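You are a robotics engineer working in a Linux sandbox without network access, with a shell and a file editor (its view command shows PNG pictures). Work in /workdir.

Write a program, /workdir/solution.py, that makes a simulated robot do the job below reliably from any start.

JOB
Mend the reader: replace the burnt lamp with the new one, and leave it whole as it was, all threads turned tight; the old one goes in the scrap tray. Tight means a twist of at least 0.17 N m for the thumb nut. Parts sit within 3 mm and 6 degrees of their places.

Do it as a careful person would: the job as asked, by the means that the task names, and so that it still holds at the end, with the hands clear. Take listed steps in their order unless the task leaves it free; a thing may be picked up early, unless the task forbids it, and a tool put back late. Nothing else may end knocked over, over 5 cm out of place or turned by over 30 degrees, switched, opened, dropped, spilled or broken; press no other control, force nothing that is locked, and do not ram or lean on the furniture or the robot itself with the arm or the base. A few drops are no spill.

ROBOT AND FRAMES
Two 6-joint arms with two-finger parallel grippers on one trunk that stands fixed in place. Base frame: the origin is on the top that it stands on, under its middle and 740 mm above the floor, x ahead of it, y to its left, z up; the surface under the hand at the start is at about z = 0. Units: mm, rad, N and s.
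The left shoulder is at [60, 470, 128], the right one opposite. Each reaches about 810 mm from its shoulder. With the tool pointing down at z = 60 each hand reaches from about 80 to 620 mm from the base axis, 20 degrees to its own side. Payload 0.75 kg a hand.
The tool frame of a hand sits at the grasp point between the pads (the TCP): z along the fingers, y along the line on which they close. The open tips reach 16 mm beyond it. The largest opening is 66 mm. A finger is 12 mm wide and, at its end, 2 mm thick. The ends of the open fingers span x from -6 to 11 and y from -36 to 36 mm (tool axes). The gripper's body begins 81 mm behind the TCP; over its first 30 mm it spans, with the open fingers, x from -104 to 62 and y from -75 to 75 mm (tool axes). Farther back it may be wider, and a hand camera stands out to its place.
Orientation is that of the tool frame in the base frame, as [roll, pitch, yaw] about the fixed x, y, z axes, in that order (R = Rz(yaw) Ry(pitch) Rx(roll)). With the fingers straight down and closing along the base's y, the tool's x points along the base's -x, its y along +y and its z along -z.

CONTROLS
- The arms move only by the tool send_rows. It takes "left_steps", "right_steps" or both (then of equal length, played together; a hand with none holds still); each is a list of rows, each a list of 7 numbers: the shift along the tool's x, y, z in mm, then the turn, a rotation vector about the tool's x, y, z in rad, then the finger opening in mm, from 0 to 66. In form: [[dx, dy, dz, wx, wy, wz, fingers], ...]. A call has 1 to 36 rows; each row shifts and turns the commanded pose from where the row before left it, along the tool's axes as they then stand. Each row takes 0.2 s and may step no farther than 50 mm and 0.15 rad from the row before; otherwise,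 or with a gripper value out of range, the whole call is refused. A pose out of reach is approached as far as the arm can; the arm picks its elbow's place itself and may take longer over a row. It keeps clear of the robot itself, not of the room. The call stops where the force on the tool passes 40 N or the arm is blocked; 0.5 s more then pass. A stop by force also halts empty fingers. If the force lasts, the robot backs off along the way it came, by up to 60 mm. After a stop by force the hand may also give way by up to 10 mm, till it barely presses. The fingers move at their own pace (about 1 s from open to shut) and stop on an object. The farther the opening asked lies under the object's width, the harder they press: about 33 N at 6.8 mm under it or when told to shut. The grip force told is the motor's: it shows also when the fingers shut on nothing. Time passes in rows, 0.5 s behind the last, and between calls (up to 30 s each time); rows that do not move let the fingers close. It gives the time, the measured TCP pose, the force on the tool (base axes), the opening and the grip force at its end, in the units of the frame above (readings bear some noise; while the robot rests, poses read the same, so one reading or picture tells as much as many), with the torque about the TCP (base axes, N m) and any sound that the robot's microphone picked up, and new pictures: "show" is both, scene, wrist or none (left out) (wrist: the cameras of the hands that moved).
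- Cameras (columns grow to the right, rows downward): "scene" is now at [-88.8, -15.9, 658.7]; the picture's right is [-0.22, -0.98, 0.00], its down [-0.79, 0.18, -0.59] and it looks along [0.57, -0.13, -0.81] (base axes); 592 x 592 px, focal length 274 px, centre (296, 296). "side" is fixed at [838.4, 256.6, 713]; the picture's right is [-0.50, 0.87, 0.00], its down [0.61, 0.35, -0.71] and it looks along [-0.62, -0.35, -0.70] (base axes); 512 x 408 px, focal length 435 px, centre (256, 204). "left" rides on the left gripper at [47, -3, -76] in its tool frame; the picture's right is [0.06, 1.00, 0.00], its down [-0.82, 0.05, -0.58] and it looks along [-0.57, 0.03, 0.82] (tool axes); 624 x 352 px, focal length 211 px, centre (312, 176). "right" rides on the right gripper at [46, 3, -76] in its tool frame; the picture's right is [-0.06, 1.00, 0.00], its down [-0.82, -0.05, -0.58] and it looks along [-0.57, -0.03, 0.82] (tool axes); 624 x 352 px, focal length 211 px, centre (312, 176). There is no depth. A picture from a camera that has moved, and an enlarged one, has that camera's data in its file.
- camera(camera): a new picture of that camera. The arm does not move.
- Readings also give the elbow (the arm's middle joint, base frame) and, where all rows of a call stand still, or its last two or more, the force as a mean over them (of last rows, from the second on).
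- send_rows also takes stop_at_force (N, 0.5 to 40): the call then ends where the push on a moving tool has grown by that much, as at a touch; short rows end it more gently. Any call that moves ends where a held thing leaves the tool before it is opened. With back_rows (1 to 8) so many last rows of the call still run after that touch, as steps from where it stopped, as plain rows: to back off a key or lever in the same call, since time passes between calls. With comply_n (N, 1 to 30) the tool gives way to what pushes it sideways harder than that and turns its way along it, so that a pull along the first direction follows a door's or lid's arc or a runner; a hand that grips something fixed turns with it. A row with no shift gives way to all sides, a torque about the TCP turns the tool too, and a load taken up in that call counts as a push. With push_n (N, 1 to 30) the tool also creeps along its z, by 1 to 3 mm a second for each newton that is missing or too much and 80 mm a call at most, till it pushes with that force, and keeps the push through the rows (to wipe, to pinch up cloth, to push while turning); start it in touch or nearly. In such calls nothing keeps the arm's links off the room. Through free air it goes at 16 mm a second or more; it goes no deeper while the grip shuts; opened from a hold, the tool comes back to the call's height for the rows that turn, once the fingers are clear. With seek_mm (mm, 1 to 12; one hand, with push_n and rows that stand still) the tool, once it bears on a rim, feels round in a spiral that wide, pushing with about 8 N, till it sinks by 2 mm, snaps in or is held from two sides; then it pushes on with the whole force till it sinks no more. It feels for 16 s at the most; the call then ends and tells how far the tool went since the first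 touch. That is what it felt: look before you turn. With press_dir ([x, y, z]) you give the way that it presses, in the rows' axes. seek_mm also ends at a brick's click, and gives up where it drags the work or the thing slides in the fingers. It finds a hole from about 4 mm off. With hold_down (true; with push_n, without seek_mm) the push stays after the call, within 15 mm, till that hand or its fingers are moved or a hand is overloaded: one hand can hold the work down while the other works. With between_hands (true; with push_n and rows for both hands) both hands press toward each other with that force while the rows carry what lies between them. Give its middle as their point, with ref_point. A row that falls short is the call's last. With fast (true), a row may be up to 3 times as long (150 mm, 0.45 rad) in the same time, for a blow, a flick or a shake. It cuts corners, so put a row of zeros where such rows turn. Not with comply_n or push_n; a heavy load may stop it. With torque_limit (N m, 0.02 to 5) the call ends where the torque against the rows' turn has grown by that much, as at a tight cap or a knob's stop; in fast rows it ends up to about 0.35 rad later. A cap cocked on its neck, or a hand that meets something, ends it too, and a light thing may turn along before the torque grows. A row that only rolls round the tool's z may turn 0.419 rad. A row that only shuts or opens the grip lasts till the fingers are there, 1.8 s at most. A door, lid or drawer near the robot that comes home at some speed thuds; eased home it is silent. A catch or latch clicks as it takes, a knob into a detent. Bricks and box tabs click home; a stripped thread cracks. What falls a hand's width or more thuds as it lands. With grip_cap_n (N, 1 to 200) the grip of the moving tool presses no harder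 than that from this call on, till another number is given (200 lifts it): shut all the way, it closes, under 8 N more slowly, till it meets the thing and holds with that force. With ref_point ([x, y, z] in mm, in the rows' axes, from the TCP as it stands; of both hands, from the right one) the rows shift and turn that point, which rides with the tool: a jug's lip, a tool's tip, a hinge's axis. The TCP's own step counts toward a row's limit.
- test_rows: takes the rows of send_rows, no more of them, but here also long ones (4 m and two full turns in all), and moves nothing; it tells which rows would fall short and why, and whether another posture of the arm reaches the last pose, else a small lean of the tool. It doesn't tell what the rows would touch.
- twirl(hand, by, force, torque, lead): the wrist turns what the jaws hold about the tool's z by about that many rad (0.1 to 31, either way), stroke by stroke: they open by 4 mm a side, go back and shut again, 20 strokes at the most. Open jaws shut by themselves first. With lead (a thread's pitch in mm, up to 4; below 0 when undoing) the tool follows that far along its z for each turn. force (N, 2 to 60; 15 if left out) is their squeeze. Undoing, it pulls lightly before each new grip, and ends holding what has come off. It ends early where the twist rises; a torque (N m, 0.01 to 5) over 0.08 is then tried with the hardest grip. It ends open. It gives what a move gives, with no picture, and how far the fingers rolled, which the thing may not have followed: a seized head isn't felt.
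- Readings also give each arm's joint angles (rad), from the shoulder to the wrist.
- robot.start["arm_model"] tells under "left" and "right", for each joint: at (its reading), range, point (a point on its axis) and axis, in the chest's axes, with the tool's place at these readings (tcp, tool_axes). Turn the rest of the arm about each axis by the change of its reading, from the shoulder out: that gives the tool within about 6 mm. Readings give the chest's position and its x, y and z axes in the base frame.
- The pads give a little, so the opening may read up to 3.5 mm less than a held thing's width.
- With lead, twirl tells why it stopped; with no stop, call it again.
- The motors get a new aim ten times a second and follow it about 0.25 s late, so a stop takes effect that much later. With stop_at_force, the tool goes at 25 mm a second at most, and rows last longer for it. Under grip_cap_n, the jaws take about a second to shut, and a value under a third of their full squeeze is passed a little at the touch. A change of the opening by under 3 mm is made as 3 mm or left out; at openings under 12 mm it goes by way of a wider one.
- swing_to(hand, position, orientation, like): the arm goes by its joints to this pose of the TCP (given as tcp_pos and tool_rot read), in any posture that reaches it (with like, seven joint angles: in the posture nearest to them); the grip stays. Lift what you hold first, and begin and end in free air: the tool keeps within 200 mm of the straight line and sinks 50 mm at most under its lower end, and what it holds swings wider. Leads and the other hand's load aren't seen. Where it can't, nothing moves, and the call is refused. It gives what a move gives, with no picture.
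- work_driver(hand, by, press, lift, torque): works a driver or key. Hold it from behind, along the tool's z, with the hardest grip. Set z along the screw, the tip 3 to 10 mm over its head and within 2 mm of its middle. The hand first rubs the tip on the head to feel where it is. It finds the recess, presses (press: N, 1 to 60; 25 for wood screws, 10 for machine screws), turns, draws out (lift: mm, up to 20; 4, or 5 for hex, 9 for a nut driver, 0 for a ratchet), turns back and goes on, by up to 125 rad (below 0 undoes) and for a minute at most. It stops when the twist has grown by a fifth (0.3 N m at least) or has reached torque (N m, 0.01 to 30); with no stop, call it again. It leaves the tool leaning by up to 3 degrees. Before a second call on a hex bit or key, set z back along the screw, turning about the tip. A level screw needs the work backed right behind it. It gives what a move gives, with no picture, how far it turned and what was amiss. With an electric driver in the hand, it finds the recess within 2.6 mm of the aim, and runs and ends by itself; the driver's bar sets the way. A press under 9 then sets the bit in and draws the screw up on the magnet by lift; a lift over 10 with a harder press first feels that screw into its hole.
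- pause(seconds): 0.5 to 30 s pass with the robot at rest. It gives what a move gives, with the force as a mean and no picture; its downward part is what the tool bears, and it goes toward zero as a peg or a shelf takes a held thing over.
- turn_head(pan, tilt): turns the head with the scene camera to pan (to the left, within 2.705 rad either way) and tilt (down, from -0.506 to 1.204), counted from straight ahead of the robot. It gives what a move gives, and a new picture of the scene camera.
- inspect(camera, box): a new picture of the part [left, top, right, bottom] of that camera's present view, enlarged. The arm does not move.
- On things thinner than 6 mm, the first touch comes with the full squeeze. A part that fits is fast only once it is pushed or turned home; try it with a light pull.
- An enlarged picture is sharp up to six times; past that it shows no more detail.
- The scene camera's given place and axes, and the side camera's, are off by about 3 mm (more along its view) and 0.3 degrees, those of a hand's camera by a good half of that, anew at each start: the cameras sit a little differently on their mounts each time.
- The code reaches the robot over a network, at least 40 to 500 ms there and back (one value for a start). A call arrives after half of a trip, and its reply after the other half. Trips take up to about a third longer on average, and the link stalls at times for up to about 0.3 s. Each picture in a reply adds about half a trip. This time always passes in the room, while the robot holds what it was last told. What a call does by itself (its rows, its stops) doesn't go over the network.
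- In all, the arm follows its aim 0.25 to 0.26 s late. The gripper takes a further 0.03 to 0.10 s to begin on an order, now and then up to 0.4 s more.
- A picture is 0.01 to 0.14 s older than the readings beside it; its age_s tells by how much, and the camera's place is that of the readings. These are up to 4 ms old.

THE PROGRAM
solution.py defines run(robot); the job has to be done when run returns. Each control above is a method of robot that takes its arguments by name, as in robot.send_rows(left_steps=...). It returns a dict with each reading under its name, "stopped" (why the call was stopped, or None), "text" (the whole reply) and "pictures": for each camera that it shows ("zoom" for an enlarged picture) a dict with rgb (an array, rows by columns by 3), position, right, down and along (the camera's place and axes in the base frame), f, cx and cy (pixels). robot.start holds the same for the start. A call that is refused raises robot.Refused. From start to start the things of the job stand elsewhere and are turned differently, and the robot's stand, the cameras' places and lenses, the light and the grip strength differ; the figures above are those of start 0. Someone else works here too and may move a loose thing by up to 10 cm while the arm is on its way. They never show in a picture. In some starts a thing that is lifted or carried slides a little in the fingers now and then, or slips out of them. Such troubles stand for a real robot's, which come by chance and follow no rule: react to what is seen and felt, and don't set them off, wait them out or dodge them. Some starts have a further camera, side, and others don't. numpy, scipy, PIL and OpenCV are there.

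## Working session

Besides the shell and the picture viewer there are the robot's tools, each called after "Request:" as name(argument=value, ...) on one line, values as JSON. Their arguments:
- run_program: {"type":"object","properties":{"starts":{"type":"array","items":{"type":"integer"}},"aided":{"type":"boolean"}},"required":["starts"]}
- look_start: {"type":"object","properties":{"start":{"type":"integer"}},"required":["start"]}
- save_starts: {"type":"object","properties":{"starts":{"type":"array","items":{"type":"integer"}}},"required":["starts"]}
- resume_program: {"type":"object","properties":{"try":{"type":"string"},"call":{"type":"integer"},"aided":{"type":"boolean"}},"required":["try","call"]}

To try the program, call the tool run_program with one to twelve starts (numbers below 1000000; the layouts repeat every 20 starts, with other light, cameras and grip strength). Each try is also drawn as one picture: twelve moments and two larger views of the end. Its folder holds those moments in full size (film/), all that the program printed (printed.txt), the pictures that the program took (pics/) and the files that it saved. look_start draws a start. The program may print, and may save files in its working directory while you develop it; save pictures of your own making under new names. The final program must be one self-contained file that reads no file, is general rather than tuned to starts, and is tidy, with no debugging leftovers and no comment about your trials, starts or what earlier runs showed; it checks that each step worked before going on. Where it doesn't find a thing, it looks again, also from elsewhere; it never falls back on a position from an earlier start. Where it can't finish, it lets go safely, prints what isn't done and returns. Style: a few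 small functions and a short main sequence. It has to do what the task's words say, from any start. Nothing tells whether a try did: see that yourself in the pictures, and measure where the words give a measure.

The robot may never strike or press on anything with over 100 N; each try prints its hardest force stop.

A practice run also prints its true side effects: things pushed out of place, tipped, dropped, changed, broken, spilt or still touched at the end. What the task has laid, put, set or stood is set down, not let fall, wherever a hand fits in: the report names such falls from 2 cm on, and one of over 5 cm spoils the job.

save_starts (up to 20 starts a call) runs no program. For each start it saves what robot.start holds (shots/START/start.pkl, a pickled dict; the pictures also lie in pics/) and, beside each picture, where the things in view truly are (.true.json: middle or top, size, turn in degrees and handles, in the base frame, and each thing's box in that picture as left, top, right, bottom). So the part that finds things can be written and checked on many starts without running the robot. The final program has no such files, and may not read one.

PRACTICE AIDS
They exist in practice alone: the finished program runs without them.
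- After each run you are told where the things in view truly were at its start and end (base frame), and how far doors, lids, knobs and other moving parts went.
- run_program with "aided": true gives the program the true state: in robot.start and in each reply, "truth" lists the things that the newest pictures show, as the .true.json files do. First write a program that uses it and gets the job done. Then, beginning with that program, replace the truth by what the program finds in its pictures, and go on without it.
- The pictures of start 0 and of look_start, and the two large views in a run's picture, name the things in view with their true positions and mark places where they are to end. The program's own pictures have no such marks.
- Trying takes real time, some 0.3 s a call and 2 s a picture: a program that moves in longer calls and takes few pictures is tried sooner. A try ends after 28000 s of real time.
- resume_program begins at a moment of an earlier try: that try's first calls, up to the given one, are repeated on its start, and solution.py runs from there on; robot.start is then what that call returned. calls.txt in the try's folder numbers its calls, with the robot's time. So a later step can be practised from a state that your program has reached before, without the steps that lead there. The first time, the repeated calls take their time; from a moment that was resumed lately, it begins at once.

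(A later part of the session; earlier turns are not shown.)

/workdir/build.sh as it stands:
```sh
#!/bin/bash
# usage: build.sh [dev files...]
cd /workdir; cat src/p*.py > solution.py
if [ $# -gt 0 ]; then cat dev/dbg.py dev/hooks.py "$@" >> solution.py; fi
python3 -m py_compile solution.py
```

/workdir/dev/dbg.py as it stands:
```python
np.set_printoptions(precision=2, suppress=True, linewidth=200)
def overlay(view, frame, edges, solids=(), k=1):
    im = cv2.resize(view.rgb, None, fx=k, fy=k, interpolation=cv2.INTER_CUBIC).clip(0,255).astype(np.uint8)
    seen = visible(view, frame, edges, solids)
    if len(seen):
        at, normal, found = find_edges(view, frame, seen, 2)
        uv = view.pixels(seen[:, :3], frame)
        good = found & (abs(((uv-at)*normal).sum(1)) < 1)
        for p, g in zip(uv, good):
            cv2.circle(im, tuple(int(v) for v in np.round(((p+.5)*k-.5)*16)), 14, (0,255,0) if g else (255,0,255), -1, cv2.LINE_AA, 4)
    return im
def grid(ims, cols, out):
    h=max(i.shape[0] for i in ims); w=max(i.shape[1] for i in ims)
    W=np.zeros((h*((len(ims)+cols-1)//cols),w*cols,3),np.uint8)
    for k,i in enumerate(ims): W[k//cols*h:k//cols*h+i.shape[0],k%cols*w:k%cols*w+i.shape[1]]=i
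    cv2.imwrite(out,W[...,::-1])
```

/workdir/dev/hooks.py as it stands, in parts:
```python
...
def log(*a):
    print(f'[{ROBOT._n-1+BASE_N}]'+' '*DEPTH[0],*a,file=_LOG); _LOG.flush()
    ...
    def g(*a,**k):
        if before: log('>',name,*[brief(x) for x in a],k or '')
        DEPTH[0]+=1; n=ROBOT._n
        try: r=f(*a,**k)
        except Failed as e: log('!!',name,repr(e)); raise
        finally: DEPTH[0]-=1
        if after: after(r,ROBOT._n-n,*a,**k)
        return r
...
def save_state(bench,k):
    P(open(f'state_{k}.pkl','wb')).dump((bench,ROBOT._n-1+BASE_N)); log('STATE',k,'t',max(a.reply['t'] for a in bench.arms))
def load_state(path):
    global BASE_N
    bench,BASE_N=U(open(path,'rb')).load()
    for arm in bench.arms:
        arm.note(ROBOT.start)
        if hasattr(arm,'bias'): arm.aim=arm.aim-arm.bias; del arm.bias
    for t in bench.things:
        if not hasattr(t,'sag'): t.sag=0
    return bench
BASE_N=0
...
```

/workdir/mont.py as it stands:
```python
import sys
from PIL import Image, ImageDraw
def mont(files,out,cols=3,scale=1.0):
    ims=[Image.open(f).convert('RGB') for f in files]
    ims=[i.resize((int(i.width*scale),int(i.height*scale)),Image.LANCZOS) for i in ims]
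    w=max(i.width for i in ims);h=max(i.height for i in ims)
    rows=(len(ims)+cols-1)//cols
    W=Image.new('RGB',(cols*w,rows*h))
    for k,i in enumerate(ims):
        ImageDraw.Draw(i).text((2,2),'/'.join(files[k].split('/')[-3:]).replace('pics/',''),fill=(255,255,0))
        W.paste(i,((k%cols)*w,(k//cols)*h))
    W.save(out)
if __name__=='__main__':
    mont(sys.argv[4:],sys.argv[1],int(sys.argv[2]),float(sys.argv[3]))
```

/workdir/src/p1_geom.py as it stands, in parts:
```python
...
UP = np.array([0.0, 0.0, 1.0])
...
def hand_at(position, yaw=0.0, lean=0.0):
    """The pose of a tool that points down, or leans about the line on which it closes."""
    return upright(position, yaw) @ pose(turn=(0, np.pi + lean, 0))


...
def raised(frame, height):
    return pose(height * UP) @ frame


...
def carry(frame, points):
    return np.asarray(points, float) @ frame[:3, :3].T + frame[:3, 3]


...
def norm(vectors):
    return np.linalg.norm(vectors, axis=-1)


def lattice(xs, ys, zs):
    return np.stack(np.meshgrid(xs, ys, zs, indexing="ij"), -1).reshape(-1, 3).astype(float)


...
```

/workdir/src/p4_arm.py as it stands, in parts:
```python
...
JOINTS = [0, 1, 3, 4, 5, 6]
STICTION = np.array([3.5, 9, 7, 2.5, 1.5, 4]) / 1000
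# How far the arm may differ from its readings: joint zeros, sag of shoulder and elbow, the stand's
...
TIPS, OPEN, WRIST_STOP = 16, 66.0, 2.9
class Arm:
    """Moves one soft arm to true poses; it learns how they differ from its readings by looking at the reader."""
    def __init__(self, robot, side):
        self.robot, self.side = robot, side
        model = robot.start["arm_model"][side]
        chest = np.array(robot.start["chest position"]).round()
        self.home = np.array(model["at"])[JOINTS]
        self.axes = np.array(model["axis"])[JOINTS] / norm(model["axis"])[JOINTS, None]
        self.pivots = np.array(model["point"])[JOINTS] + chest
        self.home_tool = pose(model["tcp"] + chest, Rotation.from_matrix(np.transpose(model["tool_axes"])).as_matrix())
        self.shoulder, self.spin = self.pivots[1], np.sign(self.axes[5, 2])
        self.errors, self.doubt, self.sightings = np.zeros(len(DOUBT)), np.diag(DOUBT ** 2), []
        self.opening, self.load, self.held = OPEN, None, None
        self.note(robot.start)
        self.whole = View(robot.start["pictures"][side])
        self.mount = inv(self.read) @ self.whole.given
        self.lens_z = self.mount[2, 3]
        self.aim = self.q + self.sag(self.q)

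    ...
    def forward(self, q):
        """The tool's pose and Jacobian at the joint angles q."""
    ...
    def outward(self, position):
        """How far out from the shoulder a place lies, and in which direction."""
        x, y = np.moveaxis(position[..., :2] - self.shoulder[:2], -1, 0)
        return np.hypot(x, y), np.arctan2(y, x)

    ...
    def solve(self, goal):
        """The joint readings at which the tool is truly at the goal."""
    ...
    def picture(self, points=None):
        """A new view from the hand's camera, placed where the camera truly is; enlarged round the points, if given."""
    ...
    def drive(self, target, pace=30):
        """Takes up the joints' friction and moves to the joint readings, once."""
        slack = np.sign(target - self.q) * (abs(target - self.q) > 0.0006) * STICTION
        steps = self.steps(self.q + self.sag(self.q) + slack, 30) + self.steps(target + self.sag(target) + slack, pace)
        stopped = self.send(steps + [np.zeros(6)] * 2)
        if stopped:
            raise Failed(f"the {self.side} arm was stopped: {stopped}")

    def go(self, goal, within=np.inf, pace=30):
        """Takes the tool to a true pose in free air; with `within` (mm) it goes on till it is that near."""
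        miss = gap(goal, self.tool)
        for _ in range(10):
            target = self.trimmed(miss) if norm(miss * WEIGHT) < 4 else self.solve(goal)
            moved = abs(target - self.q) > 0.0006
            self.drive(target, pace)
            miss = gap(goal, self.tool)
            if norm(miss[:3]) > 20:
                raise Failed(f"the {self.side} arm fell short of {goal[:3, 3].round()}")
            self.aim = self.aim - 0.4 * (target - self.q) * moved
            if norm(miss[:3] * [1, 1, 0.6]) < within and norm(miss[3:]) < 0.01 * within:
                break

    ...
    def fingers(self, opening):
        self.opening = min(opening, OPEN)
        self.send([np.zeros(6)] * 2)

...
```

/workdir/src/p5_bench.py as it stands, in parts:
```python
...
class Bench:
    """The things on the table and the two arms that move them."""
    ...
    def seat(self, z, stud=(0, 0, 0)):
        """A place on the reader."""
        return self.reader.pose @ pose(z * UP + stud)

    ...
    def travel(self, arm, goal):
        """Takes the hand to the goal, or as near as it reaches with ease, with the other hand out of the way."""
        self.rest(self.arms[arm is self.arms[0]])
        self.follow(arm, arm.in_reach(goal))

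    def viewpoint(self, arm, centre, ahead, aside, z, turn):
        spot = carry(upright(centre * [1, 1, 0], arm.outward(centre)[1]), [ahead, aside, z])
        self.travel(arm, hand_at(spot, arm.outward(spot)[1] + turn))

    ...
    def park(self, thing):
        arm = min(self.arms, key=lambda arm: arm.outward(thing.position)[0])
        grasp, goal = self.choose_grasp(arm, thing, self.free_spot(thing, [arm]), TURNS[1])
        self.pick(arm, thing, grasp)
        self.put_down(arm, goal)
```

```bash
cd /workdir && grep go runs/021_start4/log.txt | cut -c1-170; grep -v go runs/021_start4/log.txt | head -24 | cut -c1-120
```

```text
[139] go left [329.3 232.6 136. ] yaw -60.3 tilt [ 0.4 -0.8] None calls 1 miss [-0.7  0.8  0.5] [-0. -0. -0.] t=299.3
[140] go left [368.5  12.1 136. ] yaw -56.0 tilt [-0.  0.] None calls 1 miss [-1.2 -0.9 -0.7] [0.2 0.1 0.2] t=302.4
[146] go left [373.    5.5 124. ] yaw -56.0 tilt [-0.  0.] 0.8 calls 6 miss [ 0.5 -0.2  0.9] [ 0.1  0.1 -0. ] t=312.6
[152] go left [373.    5.5 112. ] yaw -56.0 tilt [-0.  0.] 0.8 calls 6 miss [ 0.4 -0.3 -0.1] [-0.2 -0.1 -0.1] t=322.7
[161] go left [373.    5.5 116. ] yaw -56.0 tilt [-0.  0.] 0.8 calls 9 miss [ 0.1 -0.2  0.8] [-0.2 -0.1  0.1] t=337.9
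[168] go left [373.    5.5 110. ] yaw -56.0 tilt [-0.  0.] 0.8 calls 7 miss [ 0.5 -0.6 -0.2] [ 0.1 -0.   0. ] t=349.7
[175] go left [373.    5.5 114. ] yaw -56.0 tilt [-0.  0.] 0.8 calls 7 miss [-0.1 -0.1 -0.8] [ 0.1  0.1 -0. ] t=361.5
[177] go left [373.    5.5 122. ] yaw -56.0 tilt [-0.  0.] 0.8 calls 2 miss [ 0.3 -0.4  0. ] [-0.1 -0.  -0. ] t=364.9
[187] go left [373.    5.5 111. ] yaw -56.0 tilt [-0.  0.] 0.8 calls 10 miss [ 0.4 -0.7  3.8] [-0.3 -0.3 -0. ] t=381.8
[189] go left [373.    5.5 124. ] yaw -56.0 tilt [-0.  0.] 0.8 calls 2 miss [-0.3  0.   0.6] [-0.1 -0.1 -0. ] t=385.2
[190] go left [368.7  12.2 136. ] yaw -56.0 tilt [ 0.1 -0.1] None calls 1 miss [-0.1  0.6  4.1] [-0.2 -0.1  0. ] t=386.9
[191] go left [372.5  99.5 136. ] yaw -49.9 tilt [-0.  0.] None calls 1 miss [-0.2  0.2  1.4] [-0.1 -0.1  0.1] t=389.0
[198] go left [372.5  99.5 124. ] yaw -49.9 tilt [-0.  0.] 0.8 calls 7 miss [-0.5 -0.1 -0.3] [0.1 0.2 0. ] t=400.8
[200] go left [372.5  99.5 112. ] yaw -49.9 tilt [-0.  0.] 0.8 calls 2 miss [-0.1  0.6 -0.8] [0.2 0.1 0.1] t=404.2
[203] go left [372.5  99.5 116. ] yaw -49.9 tilt [-0.  0.] 0.8 calls 3 miss [-0.5  0.2 -0.7] [ 0.1  0.1 -0.2] t=409.2
[204] go left [372.5  99.5 110. ] yaw -49.9 tilt [-0.  0.] 0.8 calls 1 miss [ 0.2  0.3 -0.3] [-0.  -0.2  0.1] t=410.9
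[207] go left [372.5  99.5 114. ] yaw -49.9 tilt [-0.  0.] 0.8 calls 3 miss [-0.3 -0.4  0.1] [-0.   0.1 -0.1] t=416.0
[209] go left [372.5  99.5 122. ] yaw -49.9 tilt [-0.  0.] 0.8 calls 2 miss [ 0.3 -0.6  0.5] [-0.1 -0.  -0. ] t=419.4
[213] go left [372.5  99.5 111. ] yaw -49.9 tilt [-0.  0.] 0.8 calls 4 miss [ 0.5  0.  -0.8] [0.2 0.  0.2] t=426.1
[218] go left [372.5  99.5 124. ] yaw -49.9 tilt [-0.  0.] 0.8 calls 5 miss [ 0.2 -0.2  1.1] [-0.1 -0.2 -0. ] t=434.6
[139]    q [ 0.08  1.79 -0.01] want [  -0.   -97.6 -139.6    0.7  236.7   -1.9] err [-0.4 -4.2  3.6  0.1 -0.1 -0.5]
[140]    q [0.83 0.58 0.  ] want [  254.7   753.4 -1215.      7.    446.8   327.3] err [ 3.   6.  -9.  -0.9  6.6  6.5]
[141]    q [ 0.89  0.49 -0.  ] want [  3.2  63.4 -77.6  -0.9  17.7   6.7] err [ 2.6 -1.   8.6  3.1 -7.1 -2.2]
[142]    q [ 0.91  0.49 -0.  ] want [ 2.7  2.3  2.2  2.9 -2.9 -2. ] err [  0.4 -11.4   8.6   0.4  -7.9   0.3]
[143]    q [0.9  0.49 0.  ] want [  0.3 -14.5  14.6   0.6 -11.9   0. ] err [  0.1 -11.9   7.9  -1.4  -4.4  -0.6]
[144]    q [ 0.88  0.53 -0.  ] want [  0.1 -11.9   7.9  -1.4  -4.4  -0.6] err [ -0.4  10.4 -26.6   3.1  16.7  -0.2]
[145]    q [ 0.88  0.53 -0.  ] want [-0.3  0.6 -7.7  2.8  3.9 -0.2] err [-0.4  0.9 -7.1  2.9  6.1 -0.3]
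[146]    q [ 0.88  0.53 -0.  ] want [-0.4  0.7 -6.6  2.9  5.8 -0.3] err [-0.4  0.1 -3.1 -0.2  0.9 -0.8]
[147]    q [0.87 0.59 0.  ] want [ -0.5  -7.9  52.4   0.1 -42.7  -0.9] err [ -0.2   7.9 -12.8  -0.2   3.6  -0.6]
[148]    q [ 0.87  0.58 -0.  ] want [-0.2  4.  -5.3 -0.2 -1.7 -0.6] err [-1.   3.9  3.3  0.3  0.6 -1.2]
[149]    q [0.87 0.6  0.  ] want [-0.9  5.3  0.7  0.3  2.4 -1.1] err [ -0.8   5.7 -14.2  -0.2   2.7  -1. ]
[150]    q [0.87 0.57 0.  ] want [-0.8  2.7 -8.4 -0.2 -1.3 -1.1] err [-0.3  0.9 17.  -1.9 -9.7 -0.8]
[151]    q [0.87 0.57 0.  ] want [-0.3  6.6  6.3 -1.8 -2.2 -0.9] err [-0.3  1.3  4.9 -0.9 -1.7  1.2]
[152]    q [ 0.88  0.57 -0.  ] want [-0.3  2.4  2.8 -0.8 -0.2  1.1] err [-0.7 -0.2  0.6  1.  -3.2 -3. ]
[153]    q [ 0.88  0.55 -0.  ] want [-0.6 -2.9 -7.5  0.7  4.3 -2.6] err [-0.3 -3.4 15.5  0.1 -7.6 -2.4]
[154]    q [0.88 0.56 0.  ] want [-0.4  3.2  2.7  0.2  1.3 -2.5] err [ -0.2   3.6 -10.6  -2.3   5.8  -0.7]
[155]    q [ 0.88  0.57 -0.  ] want [-0.3  0.1 -3.9 -2.1  1.1 -0.9] err [-1.6  0.3 -4.8  0.2  6.7  0.1]
[156]    q [ 0.88  0.54 -0.  ] want [-1.5 -0.8 -2.8  0.   5.2  0.1] err [ -1.   -2.   19.4   0.3 -10.7   0.7]
[157]    q [0.89 0.55 0.  ] want [-1.   2.4 10.8  0.3 -4.6  0.7] err [-1.  -7.   8.4 -2.3 -4.2  0.4]
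[158]    q [0.89 0.55 0.  ] want [-1.  -3.8  2.3 -2.1  0.1  0.3] err [-0.5 -3.4 -1.3 -2.4 -5.9  0.8]
[159]    q [ 0.89  0.52 -0.  ] want [-0.5 -3.4 -1.4 -2.4 -5.7  0.7] err [ -0.5  -5.2  24.4   1.3 -15.4   1.3]
[160]    q [0.89 0.55 0.  ] want [ -0.4  -8.4  30.6   1.2 -20.    1.4] err [-0.6 -6.7  9.6 -4.3 -8.   0.5]
[161]    q [ 0.88  0.55 -0.  ] want [-0.7 -2.7  2.  -4.  -2.6  0.4] err [-0.4 -1.3 -0.5  1.3 -0.8  1.4]
[162]    q [0.88 0.59 0.  ] want [ -0.3 -12.2  40.6   1.  -32.6   1.5] err [-0.6 -4.6 -6.1 -0.5  2.3  1. ]
```

```bash
cd /workdir && grep -v go runs/021_start4/log.txt | tail -28 | cut -c1-120
```

```text
[191]    q [0.49 1.18 0.  ] want [-108.3 -358.8  621.3   -0.2 -269.2   -1.1] err [ 0.2 -4.   1.9 -0.2 -1.   1.5]
[192]    q [0.49 1.21 0.  ] want [  0.2   1.4  33.3  -0.2 -37.8   1.5] err [-0.4  2.5  4.  -2.3 -5.5  0.2]
[193]    q [0.49 1.22 0.  ] want [-0.5  3.1  3.  -2.1 -4.3  0.1] err [ 0.3  3.2  0.4 -2.1 -4.1  0.9]
[194]    q [0.49 1.22 0.  ] want [ 0.3  3.   0.8 -2.  -4.4  0.8] err [-0.2  2.7 -2.8 -2.1 -2.6  0.4]
[195]    q [ 0.49  1.22 -0.  ] want [-0.2  2.3 -2.1 -2.2 -3.3  0.4] err [ 0.3  2.  -2.3  4.4  1.8  2. ]
[196]    q [0.49 1.22 0.  ] want [ 0.5  1.7 -1.6  4.   1.   2. ] err [ 0.2  1.8 -0.4 -4.1  2.   1.7]
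[197]    q [ 0.49  1.22 -0.  ] want [-0.   1.8 -0.4 -3.5  2.   1.5] err [-0.3  1.6 -1.4  3.7  6.7 -0.7]
[198]    q [ 0.49  1.22 -0.  ] want [-0.   1.2 -0.6  3.   5.8 -0.2] err [0.5 0.2 0.8 1.  0.7 0.6]
[199]    q [0.49 1.25 0.  ] want [  0.4   7.9  28.4   1.2 -33.6   0.5] err [ 0.1  3.3  0.3 -2.2 -6.4  1.6]
[200]    q [0.5  1.25 0.  ] want [-0.   3.6 -0.3 -2.  -5.7  1.3] err [ 0.   2.  -0.7 -1.7  3.1  1.3]
[201]    q [0.5  1.25 0.  ] want [ 0.  -2.5 -6.4 -1.7 11.   1.3] err [ 0.3 -1.6 -5.2 -0.8  3.6  1.5]
[202]    q [ 0.49  1.24 -0.  ] want [ 0.4 -1.  -6.3 -0.9  4.9  1.5] err [-0.2 -0.3  4.8  0.3 -3.2  0.8]
[203]    q [ 0.49  1.24 -0.  ] want [-0.2  1.1  2.4  0.2 -0.6  0.9] err [-0.   0.9  0.9  1.2  1.  -3.1]
[204]    q [0.5  1.25 0.  ] want [  0.    4.4  15.4   1.2 -17.2  -3. ] err [ 0.2 -1.8  4.1 -2.2 -4.5  1.8]
[205]    q [ 0.5   1.25 -0.01] want [ 0.1 -5.2 -3.8 -2.   5.9  1.5] err [-0.5 -5.2 -3.1  7.   0.9 -2.4]
[206]    q [0.5  1.25 0.  ] want [-0.1 -4.8 -3.9  6.   1.7 -1.7] err [ 0.6 -2.6 -2.2 -1.9 -0.6  1.2]
[207]    q [ 0.5   1.24 -0.  ] want [ 0.3 -2.3 -2.6 -1.1 -0.2  0.6] err [ 0.4  0.8 -1.6  1.3  1.4 -1.7]
[208]    q [ 0.49  1.23 -0.  ] want [  0.5  -3.7 -21.2   1.2  25.5  -1.6] err [ 0.2  1.  -9.1  1.8  2.8 -0.8]
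[209]    q [ 0.49  1.23 -0.  ] want [ 0.2  0.  -7.5  1.6  1.2 -0.6] err [-0.   0.5 -2.5  0.8 -0.2 -0.8]
[210]    q [ 0.49  1.25 -0.  ] want [ -0.1   8.   22.2   1.  -31.4  -0.9] err [-0.6  6.   2.6  0.  -0.6 -1.3]
[211]    q [ 0.49  1.25 -0.  ] want [-0.6  6.   2.7 -0.  -0.7 -1.2] err [-0.1  6.  -4.   0.   5.8 -0.7]
[212]    q [0.49 1.25 0.  ] want [-0.1  5.  -2.4  0.   4.  -0.8] err [ 0.7  2.8 -2.2 -4.   0.1  5.6]
[213]    q [0.49 1.25 0.  ] want [ 0.4  3.2 -2.9 -3.4  0.9  4.7] err [-0.2  3.1 -2.2 -1.4  1.2  2.8]
[214]    q [0.5  1.22 0.  ] want [  0.   -3.9 -34.6  -2.   41.1   3.6] err [ 0.6 -5.2 -3.9 -1.4  1.1  2. ]
[215]    q [0.5  1.21 0.  ] want [ 0.5 -5.4 -3.5 -1.2  0.9  1.8] err [-0.  -5.3 11.4  0.  -9.3  1.1]
[216]    q [0.5  1.21 0.  ] want [ 0.1 -3.3  8.1 -0.1 -5.9  1.2] err [ 0.5 -2.5  6.2 -2.1 -1.7 -0.2]
[217]    q [ 0.49  1.22 -0.  ] want [ 0.4 -3.   7.  -2.  -2.7 -0.1] err [ 0.  -1.5 -4.9  0.2  7.5 -0.7]
[218]    q [0.49 1.22 0.  ] want [ 0.1 -3.2 -1.9 -0.   4.3 -0.6] err [ 0.5 -2.5  0.6 -1.2 -2.1 -0.1]
```

```bash
cd /workdir && python3 - <<'EOF'
p=open('src/p4_arm.py').read()
p=p.replace("self.opening, self.load, self.held = OPEN, None, None","self.stiction, self.opening, self.load, self.held = STICTION, OPEN, None, None")
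p=p.replace("(abs(target - self.q) > 0.0006) * STICTION","(abs(target - self.q) > 0.0006) * self.stiction")
p=p.replace('''            moved = abs(target - self.q) > 0.0006
''','''            way = np.sign(target - self.q) * (abs(target - self.q) > 0.0006)
''').replace('''            self.aim = self.aim - 0.4 * (target - self.q) * moved
''','''            short = (target - self.q) * way
            self.aim = self.aim - 0.3 * short * way
            self.stiction = np.clip(self.stiction + 0.2 * short, 0.5 * STICTION, 2 * STICTION)
''')
open('src/p4_arm.py','w').write(p)
p=open('dev/hooks.py').read()
p=p.replace("        if hasattr(arm,'bias')","        if not hasattr(arm,'stiction'): arm.stiction=STICTION\n        if hasattr(arm,'bias')")
open('dev/hooks.py','w').write(p)
EOF
cat > dev/r.py <<'EOF'
def run(robot):
    global ROBOT
    ROBOT=robot
    b=load_state('/workdir/runs/019_start4/state_2.pkl'); arm=b.arms[0]
    _t=Arm.trimmed
    def old(self,miss):
        target=self.q+np.linalg.solve(self.forward(self.q)[1],miss)
        left = np.r_[np.zeros(3), (self.q - target)[3:] * (abs(self.q - target)[3:] < 0.004)]
        jacobian = self.forward(target)[1][:3]
        return target + left - np.r_[np.linalg.solve(jacobian[:, :3], jacobian @ left), np.zeros(3)]
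    arm.fingers(38)
    for nut in b.nuts[1:4]:
        above = hand_at(nut.position + (nut.height + TIPS + 5) * UP, arm.outward(nut.position)[1])
        b.travel(arm, raised(above, 12))
        for f in (_t,old):
            Arm.trimmed=f; log('go variant',f.__name__,arm.stiction*1000)
            for h in (0,-12,-8,-14,-10,-2,-13,0,-6,-1):
                arm.go(raised(above,h),0.8)
EOF
./build.sh dev/r.py
```

```text
(no output)
```

Request:
resume_program(try="019_start4", call=137)

```text
start 4: the program ran to its end; ended at 655 s after 211 calls; force stops 0; side effects: none; picture: runs/022_start4/film.png
truly, at the start (base frame, mm): new lamp middle [231.0, -73.0, 6.0], turned 88.0 degrees; reader cover middle [330.0, 50.0, 81.0], turned -90.0 degrees; thumb nut middle [283.0, 97.0, 95.0], turned -90.0 degrees; thumb nut middle [377.0, 97.0, 95.0], turned -90.0 degrees; thumb nut middle [283.0, 3.0, 95.0], turned -90.0 degrees; thumb nut middle [377.0, 3.0, 95.0], turned -90.0 degrees; scrap top [413.0, -128.0, 4.0], turned 172.0 degrees; scrap tray middle [413.0, -128.0, 15.0], turned 172.0 degrees; leaflet middle [608.0, 32.0, 133.0], turned -88.0 degrees
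truly, at the end (base frame, mm): new lamp middle [231.0, -73.0, 6.0], turned 88.0 degrees; reader cover middle [330.0, 50.0, 81.0], turned -90.0 degrees; thumb nut middle [336.0, 230.0, 8.0], turned 60.0 degrees; thumb nut middle [377.0, 97.0, 95.0], turned -90.0 degrees; thumb nut middle [283.0, 3.0, 95.0], turned -90.0 degrees; thumb nut middle [377.0, 3.0, 95.0], turned -90.0 degrees; scrap top [413.0, -128.0, 4.0], turned 172.0 degrees; scrap tray middle [413.0, -128.0, 15.0], turned 172.0 degrees; leaflet middle [608.0, 32.0, 133.0], turned -88.0 degrees
```

```bash
cd /workdir && grep -E 'variant|0.8 calls' runs/022_start4/log.txt | sed -E 's/.*0.8 calls ([0-9]+) .*/\1/' | tr '\n' ' ' | sed 's/\[[0-9]*\] go var/\n/g'; echo; grep 'calls 10' runs/022_start4/log.txt
```

```text
iant trimmed [4.32 9.54 5.95 2.32 1.63 4.8 ] 10 10 4 4 6 4 7 2 2 1 
iant old [ 4.87 13.26  5.19  2.75  0.75  3.35] 2 10 4 7 2 2 4 2 2 2 
iant trimmed [ 6.92 12.69  4.86  1.25  0.75  4.09] 2 2 7 2 3 1 6 1 1 2 
iant old [ 6.23 13.27  9.08  1.71  3.    3.33] 2 4 3 3 3 1 5 2 1 1 
iant trimmed [ 5.09 11.05  9.26  1.48  1.5   4.34] 3 4 1 1 3 3 5 6 2 2 
iant old [ 5.1  13.85  5.3   2.53  0.87  6.33] 2 5 3 2 3 2 2 6 2 7 
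[150] go left [373.    5.5 124. ] yaw -56.0 tilt [-0.  0.] 0.8 calls 10 miss [ 0.7 -1.3  0.9] [-0.4 -0.3  0.1] t=319.3
[160] go left [373.    5.5 112. ] yaw -56.0 tilt [-0.  0.] 0.8 calls 10 miss [-0.2  0.2  1.5] [-0.   0.1  0. ] t=336.2
[202] go left [373.    5.5 112. ] yaw -56.0 tilt [-0.  0.] 0.8 calls 10 miss [-1.1  1.1 -8.1] [ 0.6  0.4 -0. ] t=407.1
```

```bash
cd /workdir && python3 - <<'EOF'
p=open('src/p4_arm.py').read()
p=p.replace("np.array([3.5, 9, 7, 2.5, 1.5, 4])","np.array([4, 11, 7, 2.2, 1.5, 4])").replace("self.stiction + 0.2 * short","self.stiction + 0.15 * short")
p=p.replace('''        for _ in range(10):
            target = self.trimmed''','''        for near in within * np.linspace(1, 2.5, 16):
            target = self.trimmed''').replace("< within and norm(miss[3:]) < 0.01 * within","< near and norm(miss[3:]) < 0.01 * near")
open('src/p4_arm.py','w').write(p)
p=open('dev/hooks.py').read()
p=p.replace('''    for t in bench.things:
        if not hasattr(t,'sag'): t.sag=0
''','''    g=globals(); A=g['Arm']; g['Arm']=lambda robot,side:[a for a in bench.arms if a.side==side][0]
    fresh=Bench(ROBOT); g['Arm']=A
    for t in bench.things:
        for f in fresh.things:
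            if f.name==t.name: t.__dict__.update({k:v for k,v in f.__dict__.items() if k!='pose'})
    for k,v in fresh.__dict__.items():
        if k not in bench.__dict__: bench.__dict__[k]=v
''')
open('dev/hooks.py','w').write(p)
EOF
cat > dev/r.py <<'EOF'
def run(robot):
    global ROBOT
    ROBOT=robot
    b=load_state('/workdir/runs/019_start4/state_6.pkl'); arm=b.arms[0]
    b.diffuser.solids=[(0,0,12.5,32.4)]
    b.park(b.diffuser); save_state(b,7)
    arm.fingers(66)
    for place in ((0,0,137,0),(-30,0,150,1.2)):
        b.viewpoint(arm,b.reader.position,*place); arm.picture(carry(b.seat(70),lattice((-30,30),(-30,30),(0,))))
    b.viewpoint(arm,b.new_lamp.position,0,0,80,0); arm.picture(carry(b.new_lamp.pose,lattice((-30,30),(-30,30),(0,12))))
    b.viewpoint(arm,b.cover.position,-120,0,80,0); arm.picture()
EOF
./build.sh dev/r.py; grep STATE runs/019_start4/log.txt
```

```text
[71] STATE 1 t 144.3
[137] STATE 2 t 295.4
[247] STATE 3 t 512.0
[321] STATE 4 t 667.7
[393] STATE 5 t 820.1
[423] STATE 6 t 874.8
[440] STATE end t 897.3
```

Request:
resume_program(try="019_start4", call=423)

```text
start 4: the program ran to its end; ended at 962 s after 45 calls; force stops 0; side effects: none; picture: runs/023_start4/film.png
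truly, at the start (base frame, mm): new lamp middle [231.0, -73.0, 6.0], turned 88.0 degrees; reader cover middle [330.0, 50.0, 81.0], turned -90.0 degrees; thumb nut middle [283.0, 97.0, 95.0], turned -90.0 degrees; thumb nut middle [377.0, 97.0, 95.0], turned -90.0 degrees; thumb nut middle [283.0, 3.0, 95.0], turned -90.0 degrees; thumb nut middle [377.0, 3.0, 95.0], turned -90.0 degrees; scrap top [413.0, -128.0, 4.0], turned 172.0 degrees; scrap tray middle [413.0, -128.0, 15.0], turned 172.0 degrees; leaflet middle [608.0, 32.0, 133.0], turned -88.0 degrees
truly, at the end (base frame, mm): new lamp middle [231.0, -73.0, 6.0], turned 88.0 degrees; diffuser ring middle [277.0, 308.0, 6.0], turned -30.0 degrees; reader cover middle [424.0, 329.0, 23.0], turned -45.0 degrees; thumb nut middle [336.0, 230.0, 8.0], turned 60.0 degrees; thumb nut middle [174.0, 168.0, 8.0], turned 70.0 degrees; thumb nut middle [214.0, 221.0, 8.0], turned 57.0 degrees; thumb nut middle [274.0, 231.0, 8.0], turned 66.0 degrees; burnt lamp middle [330.0, 50.0, 64.0], turned -90.0 degrees; scrap top [413.0, -128.0, 4.0], turned 172.0 degrees; scrap tray middle [413.0, -128.0, 15.0], turned 172.0 degrees; leaflet middle [608.0, 32.0, 133.0], turned -88.0 degrees
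```

```bash
cd /workdir && cut -c1-170 runs/023_start4/log.txt | grep -v 'None calls' | head -40;  python3 mont.py pics/m.png 3 0.9 runs/023_start4/fit*.jpg $(ls runs/023_start4/pics/*.png | tail -4)
```

```text
[423] > park _ diffuser 
[423]  > pick _ left diffuser [ 0.  0. 19.] yaw -90.0 tilt [0. 0.] 
[427]    fit share 0.76 score 0.83 [325.9  52.2  70.7] yaw 0.3 tilt [-0.1 -0.2] pic 4
[427]   look diffuser [325.9  52.2  70.7] yaw 0.3 tilt [0. 0.]
[430]   go left [325.9  52.2 106.7] yaw -89.7 tilt [-0.  0.] 1.5 calls 3 miss [ 1.  -0.5  0.6] [-0.1 -0.1  0.1] t=889.0
[431]    fit share 0.77 score 0.76 [325.9  51.9  70.4] yaw 0.3 tilt [-0.1 -0.3] pic 8
[431]   look diffuser [325.9  51.9  70.4] yaw 0.3 tilt [0. 0.]
[434]   go left [325.9  51.9  89.4] yaw -89.7 tilt [-0.  0.] 1 calls 3 miss [ 0.1 -0.4 -0.1] [ 0.1  0.1 -0.1] t=894.6
[435]   t=896.6 grip left [325.3  52.5  89.7] yaw -89.6 tilt [ 0.1 -0.1] F [-6.4, 8.7, 0.2] T [-0.08, -0.1, 0.07] w 54.7 33.1 
[436]  > put_down _ left [270. 310.   0.] yaw 60.0 tilt [0. 0.] 
[440]   fit share 1.00 score 0.94 [-0.6 -0.  20. ] yaw -89.9 tilt [-0.   0.1] pic 17
[440]   load diffuser 1.0 held [-0.57 -0.02 20.02] change [ 0.04 -0.65  0.69] [0.01 0.   0.  ]
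[441]   go left [269.6 310.3  32. ] yaw -29.9 tilt [0.1 0.1] 3 calls 1 miss [1.5 0.1 1. ] [-0.1 -0.1  0.3] t=909.7
[448]   t=922.5 lowered -0.6 calls 7 left [270.5 309.9  19.4] yaw -30.0 tilt [-0.2  0.3] F [-3.1, 2.5, 21.6] T [0.36, 0.01, 0.0] w 54.7 32.5 
[452]    fit share 1.00 score 0.98 [271.3 310.1   0. ] yaw 59.9 tilt [-0.1  0.3] pic 29
[452]   look diffuser [271.3 310.1   0. ] yaw 59.9 tilt [0. 0.]
[452] STATE 7 t 927.8
```

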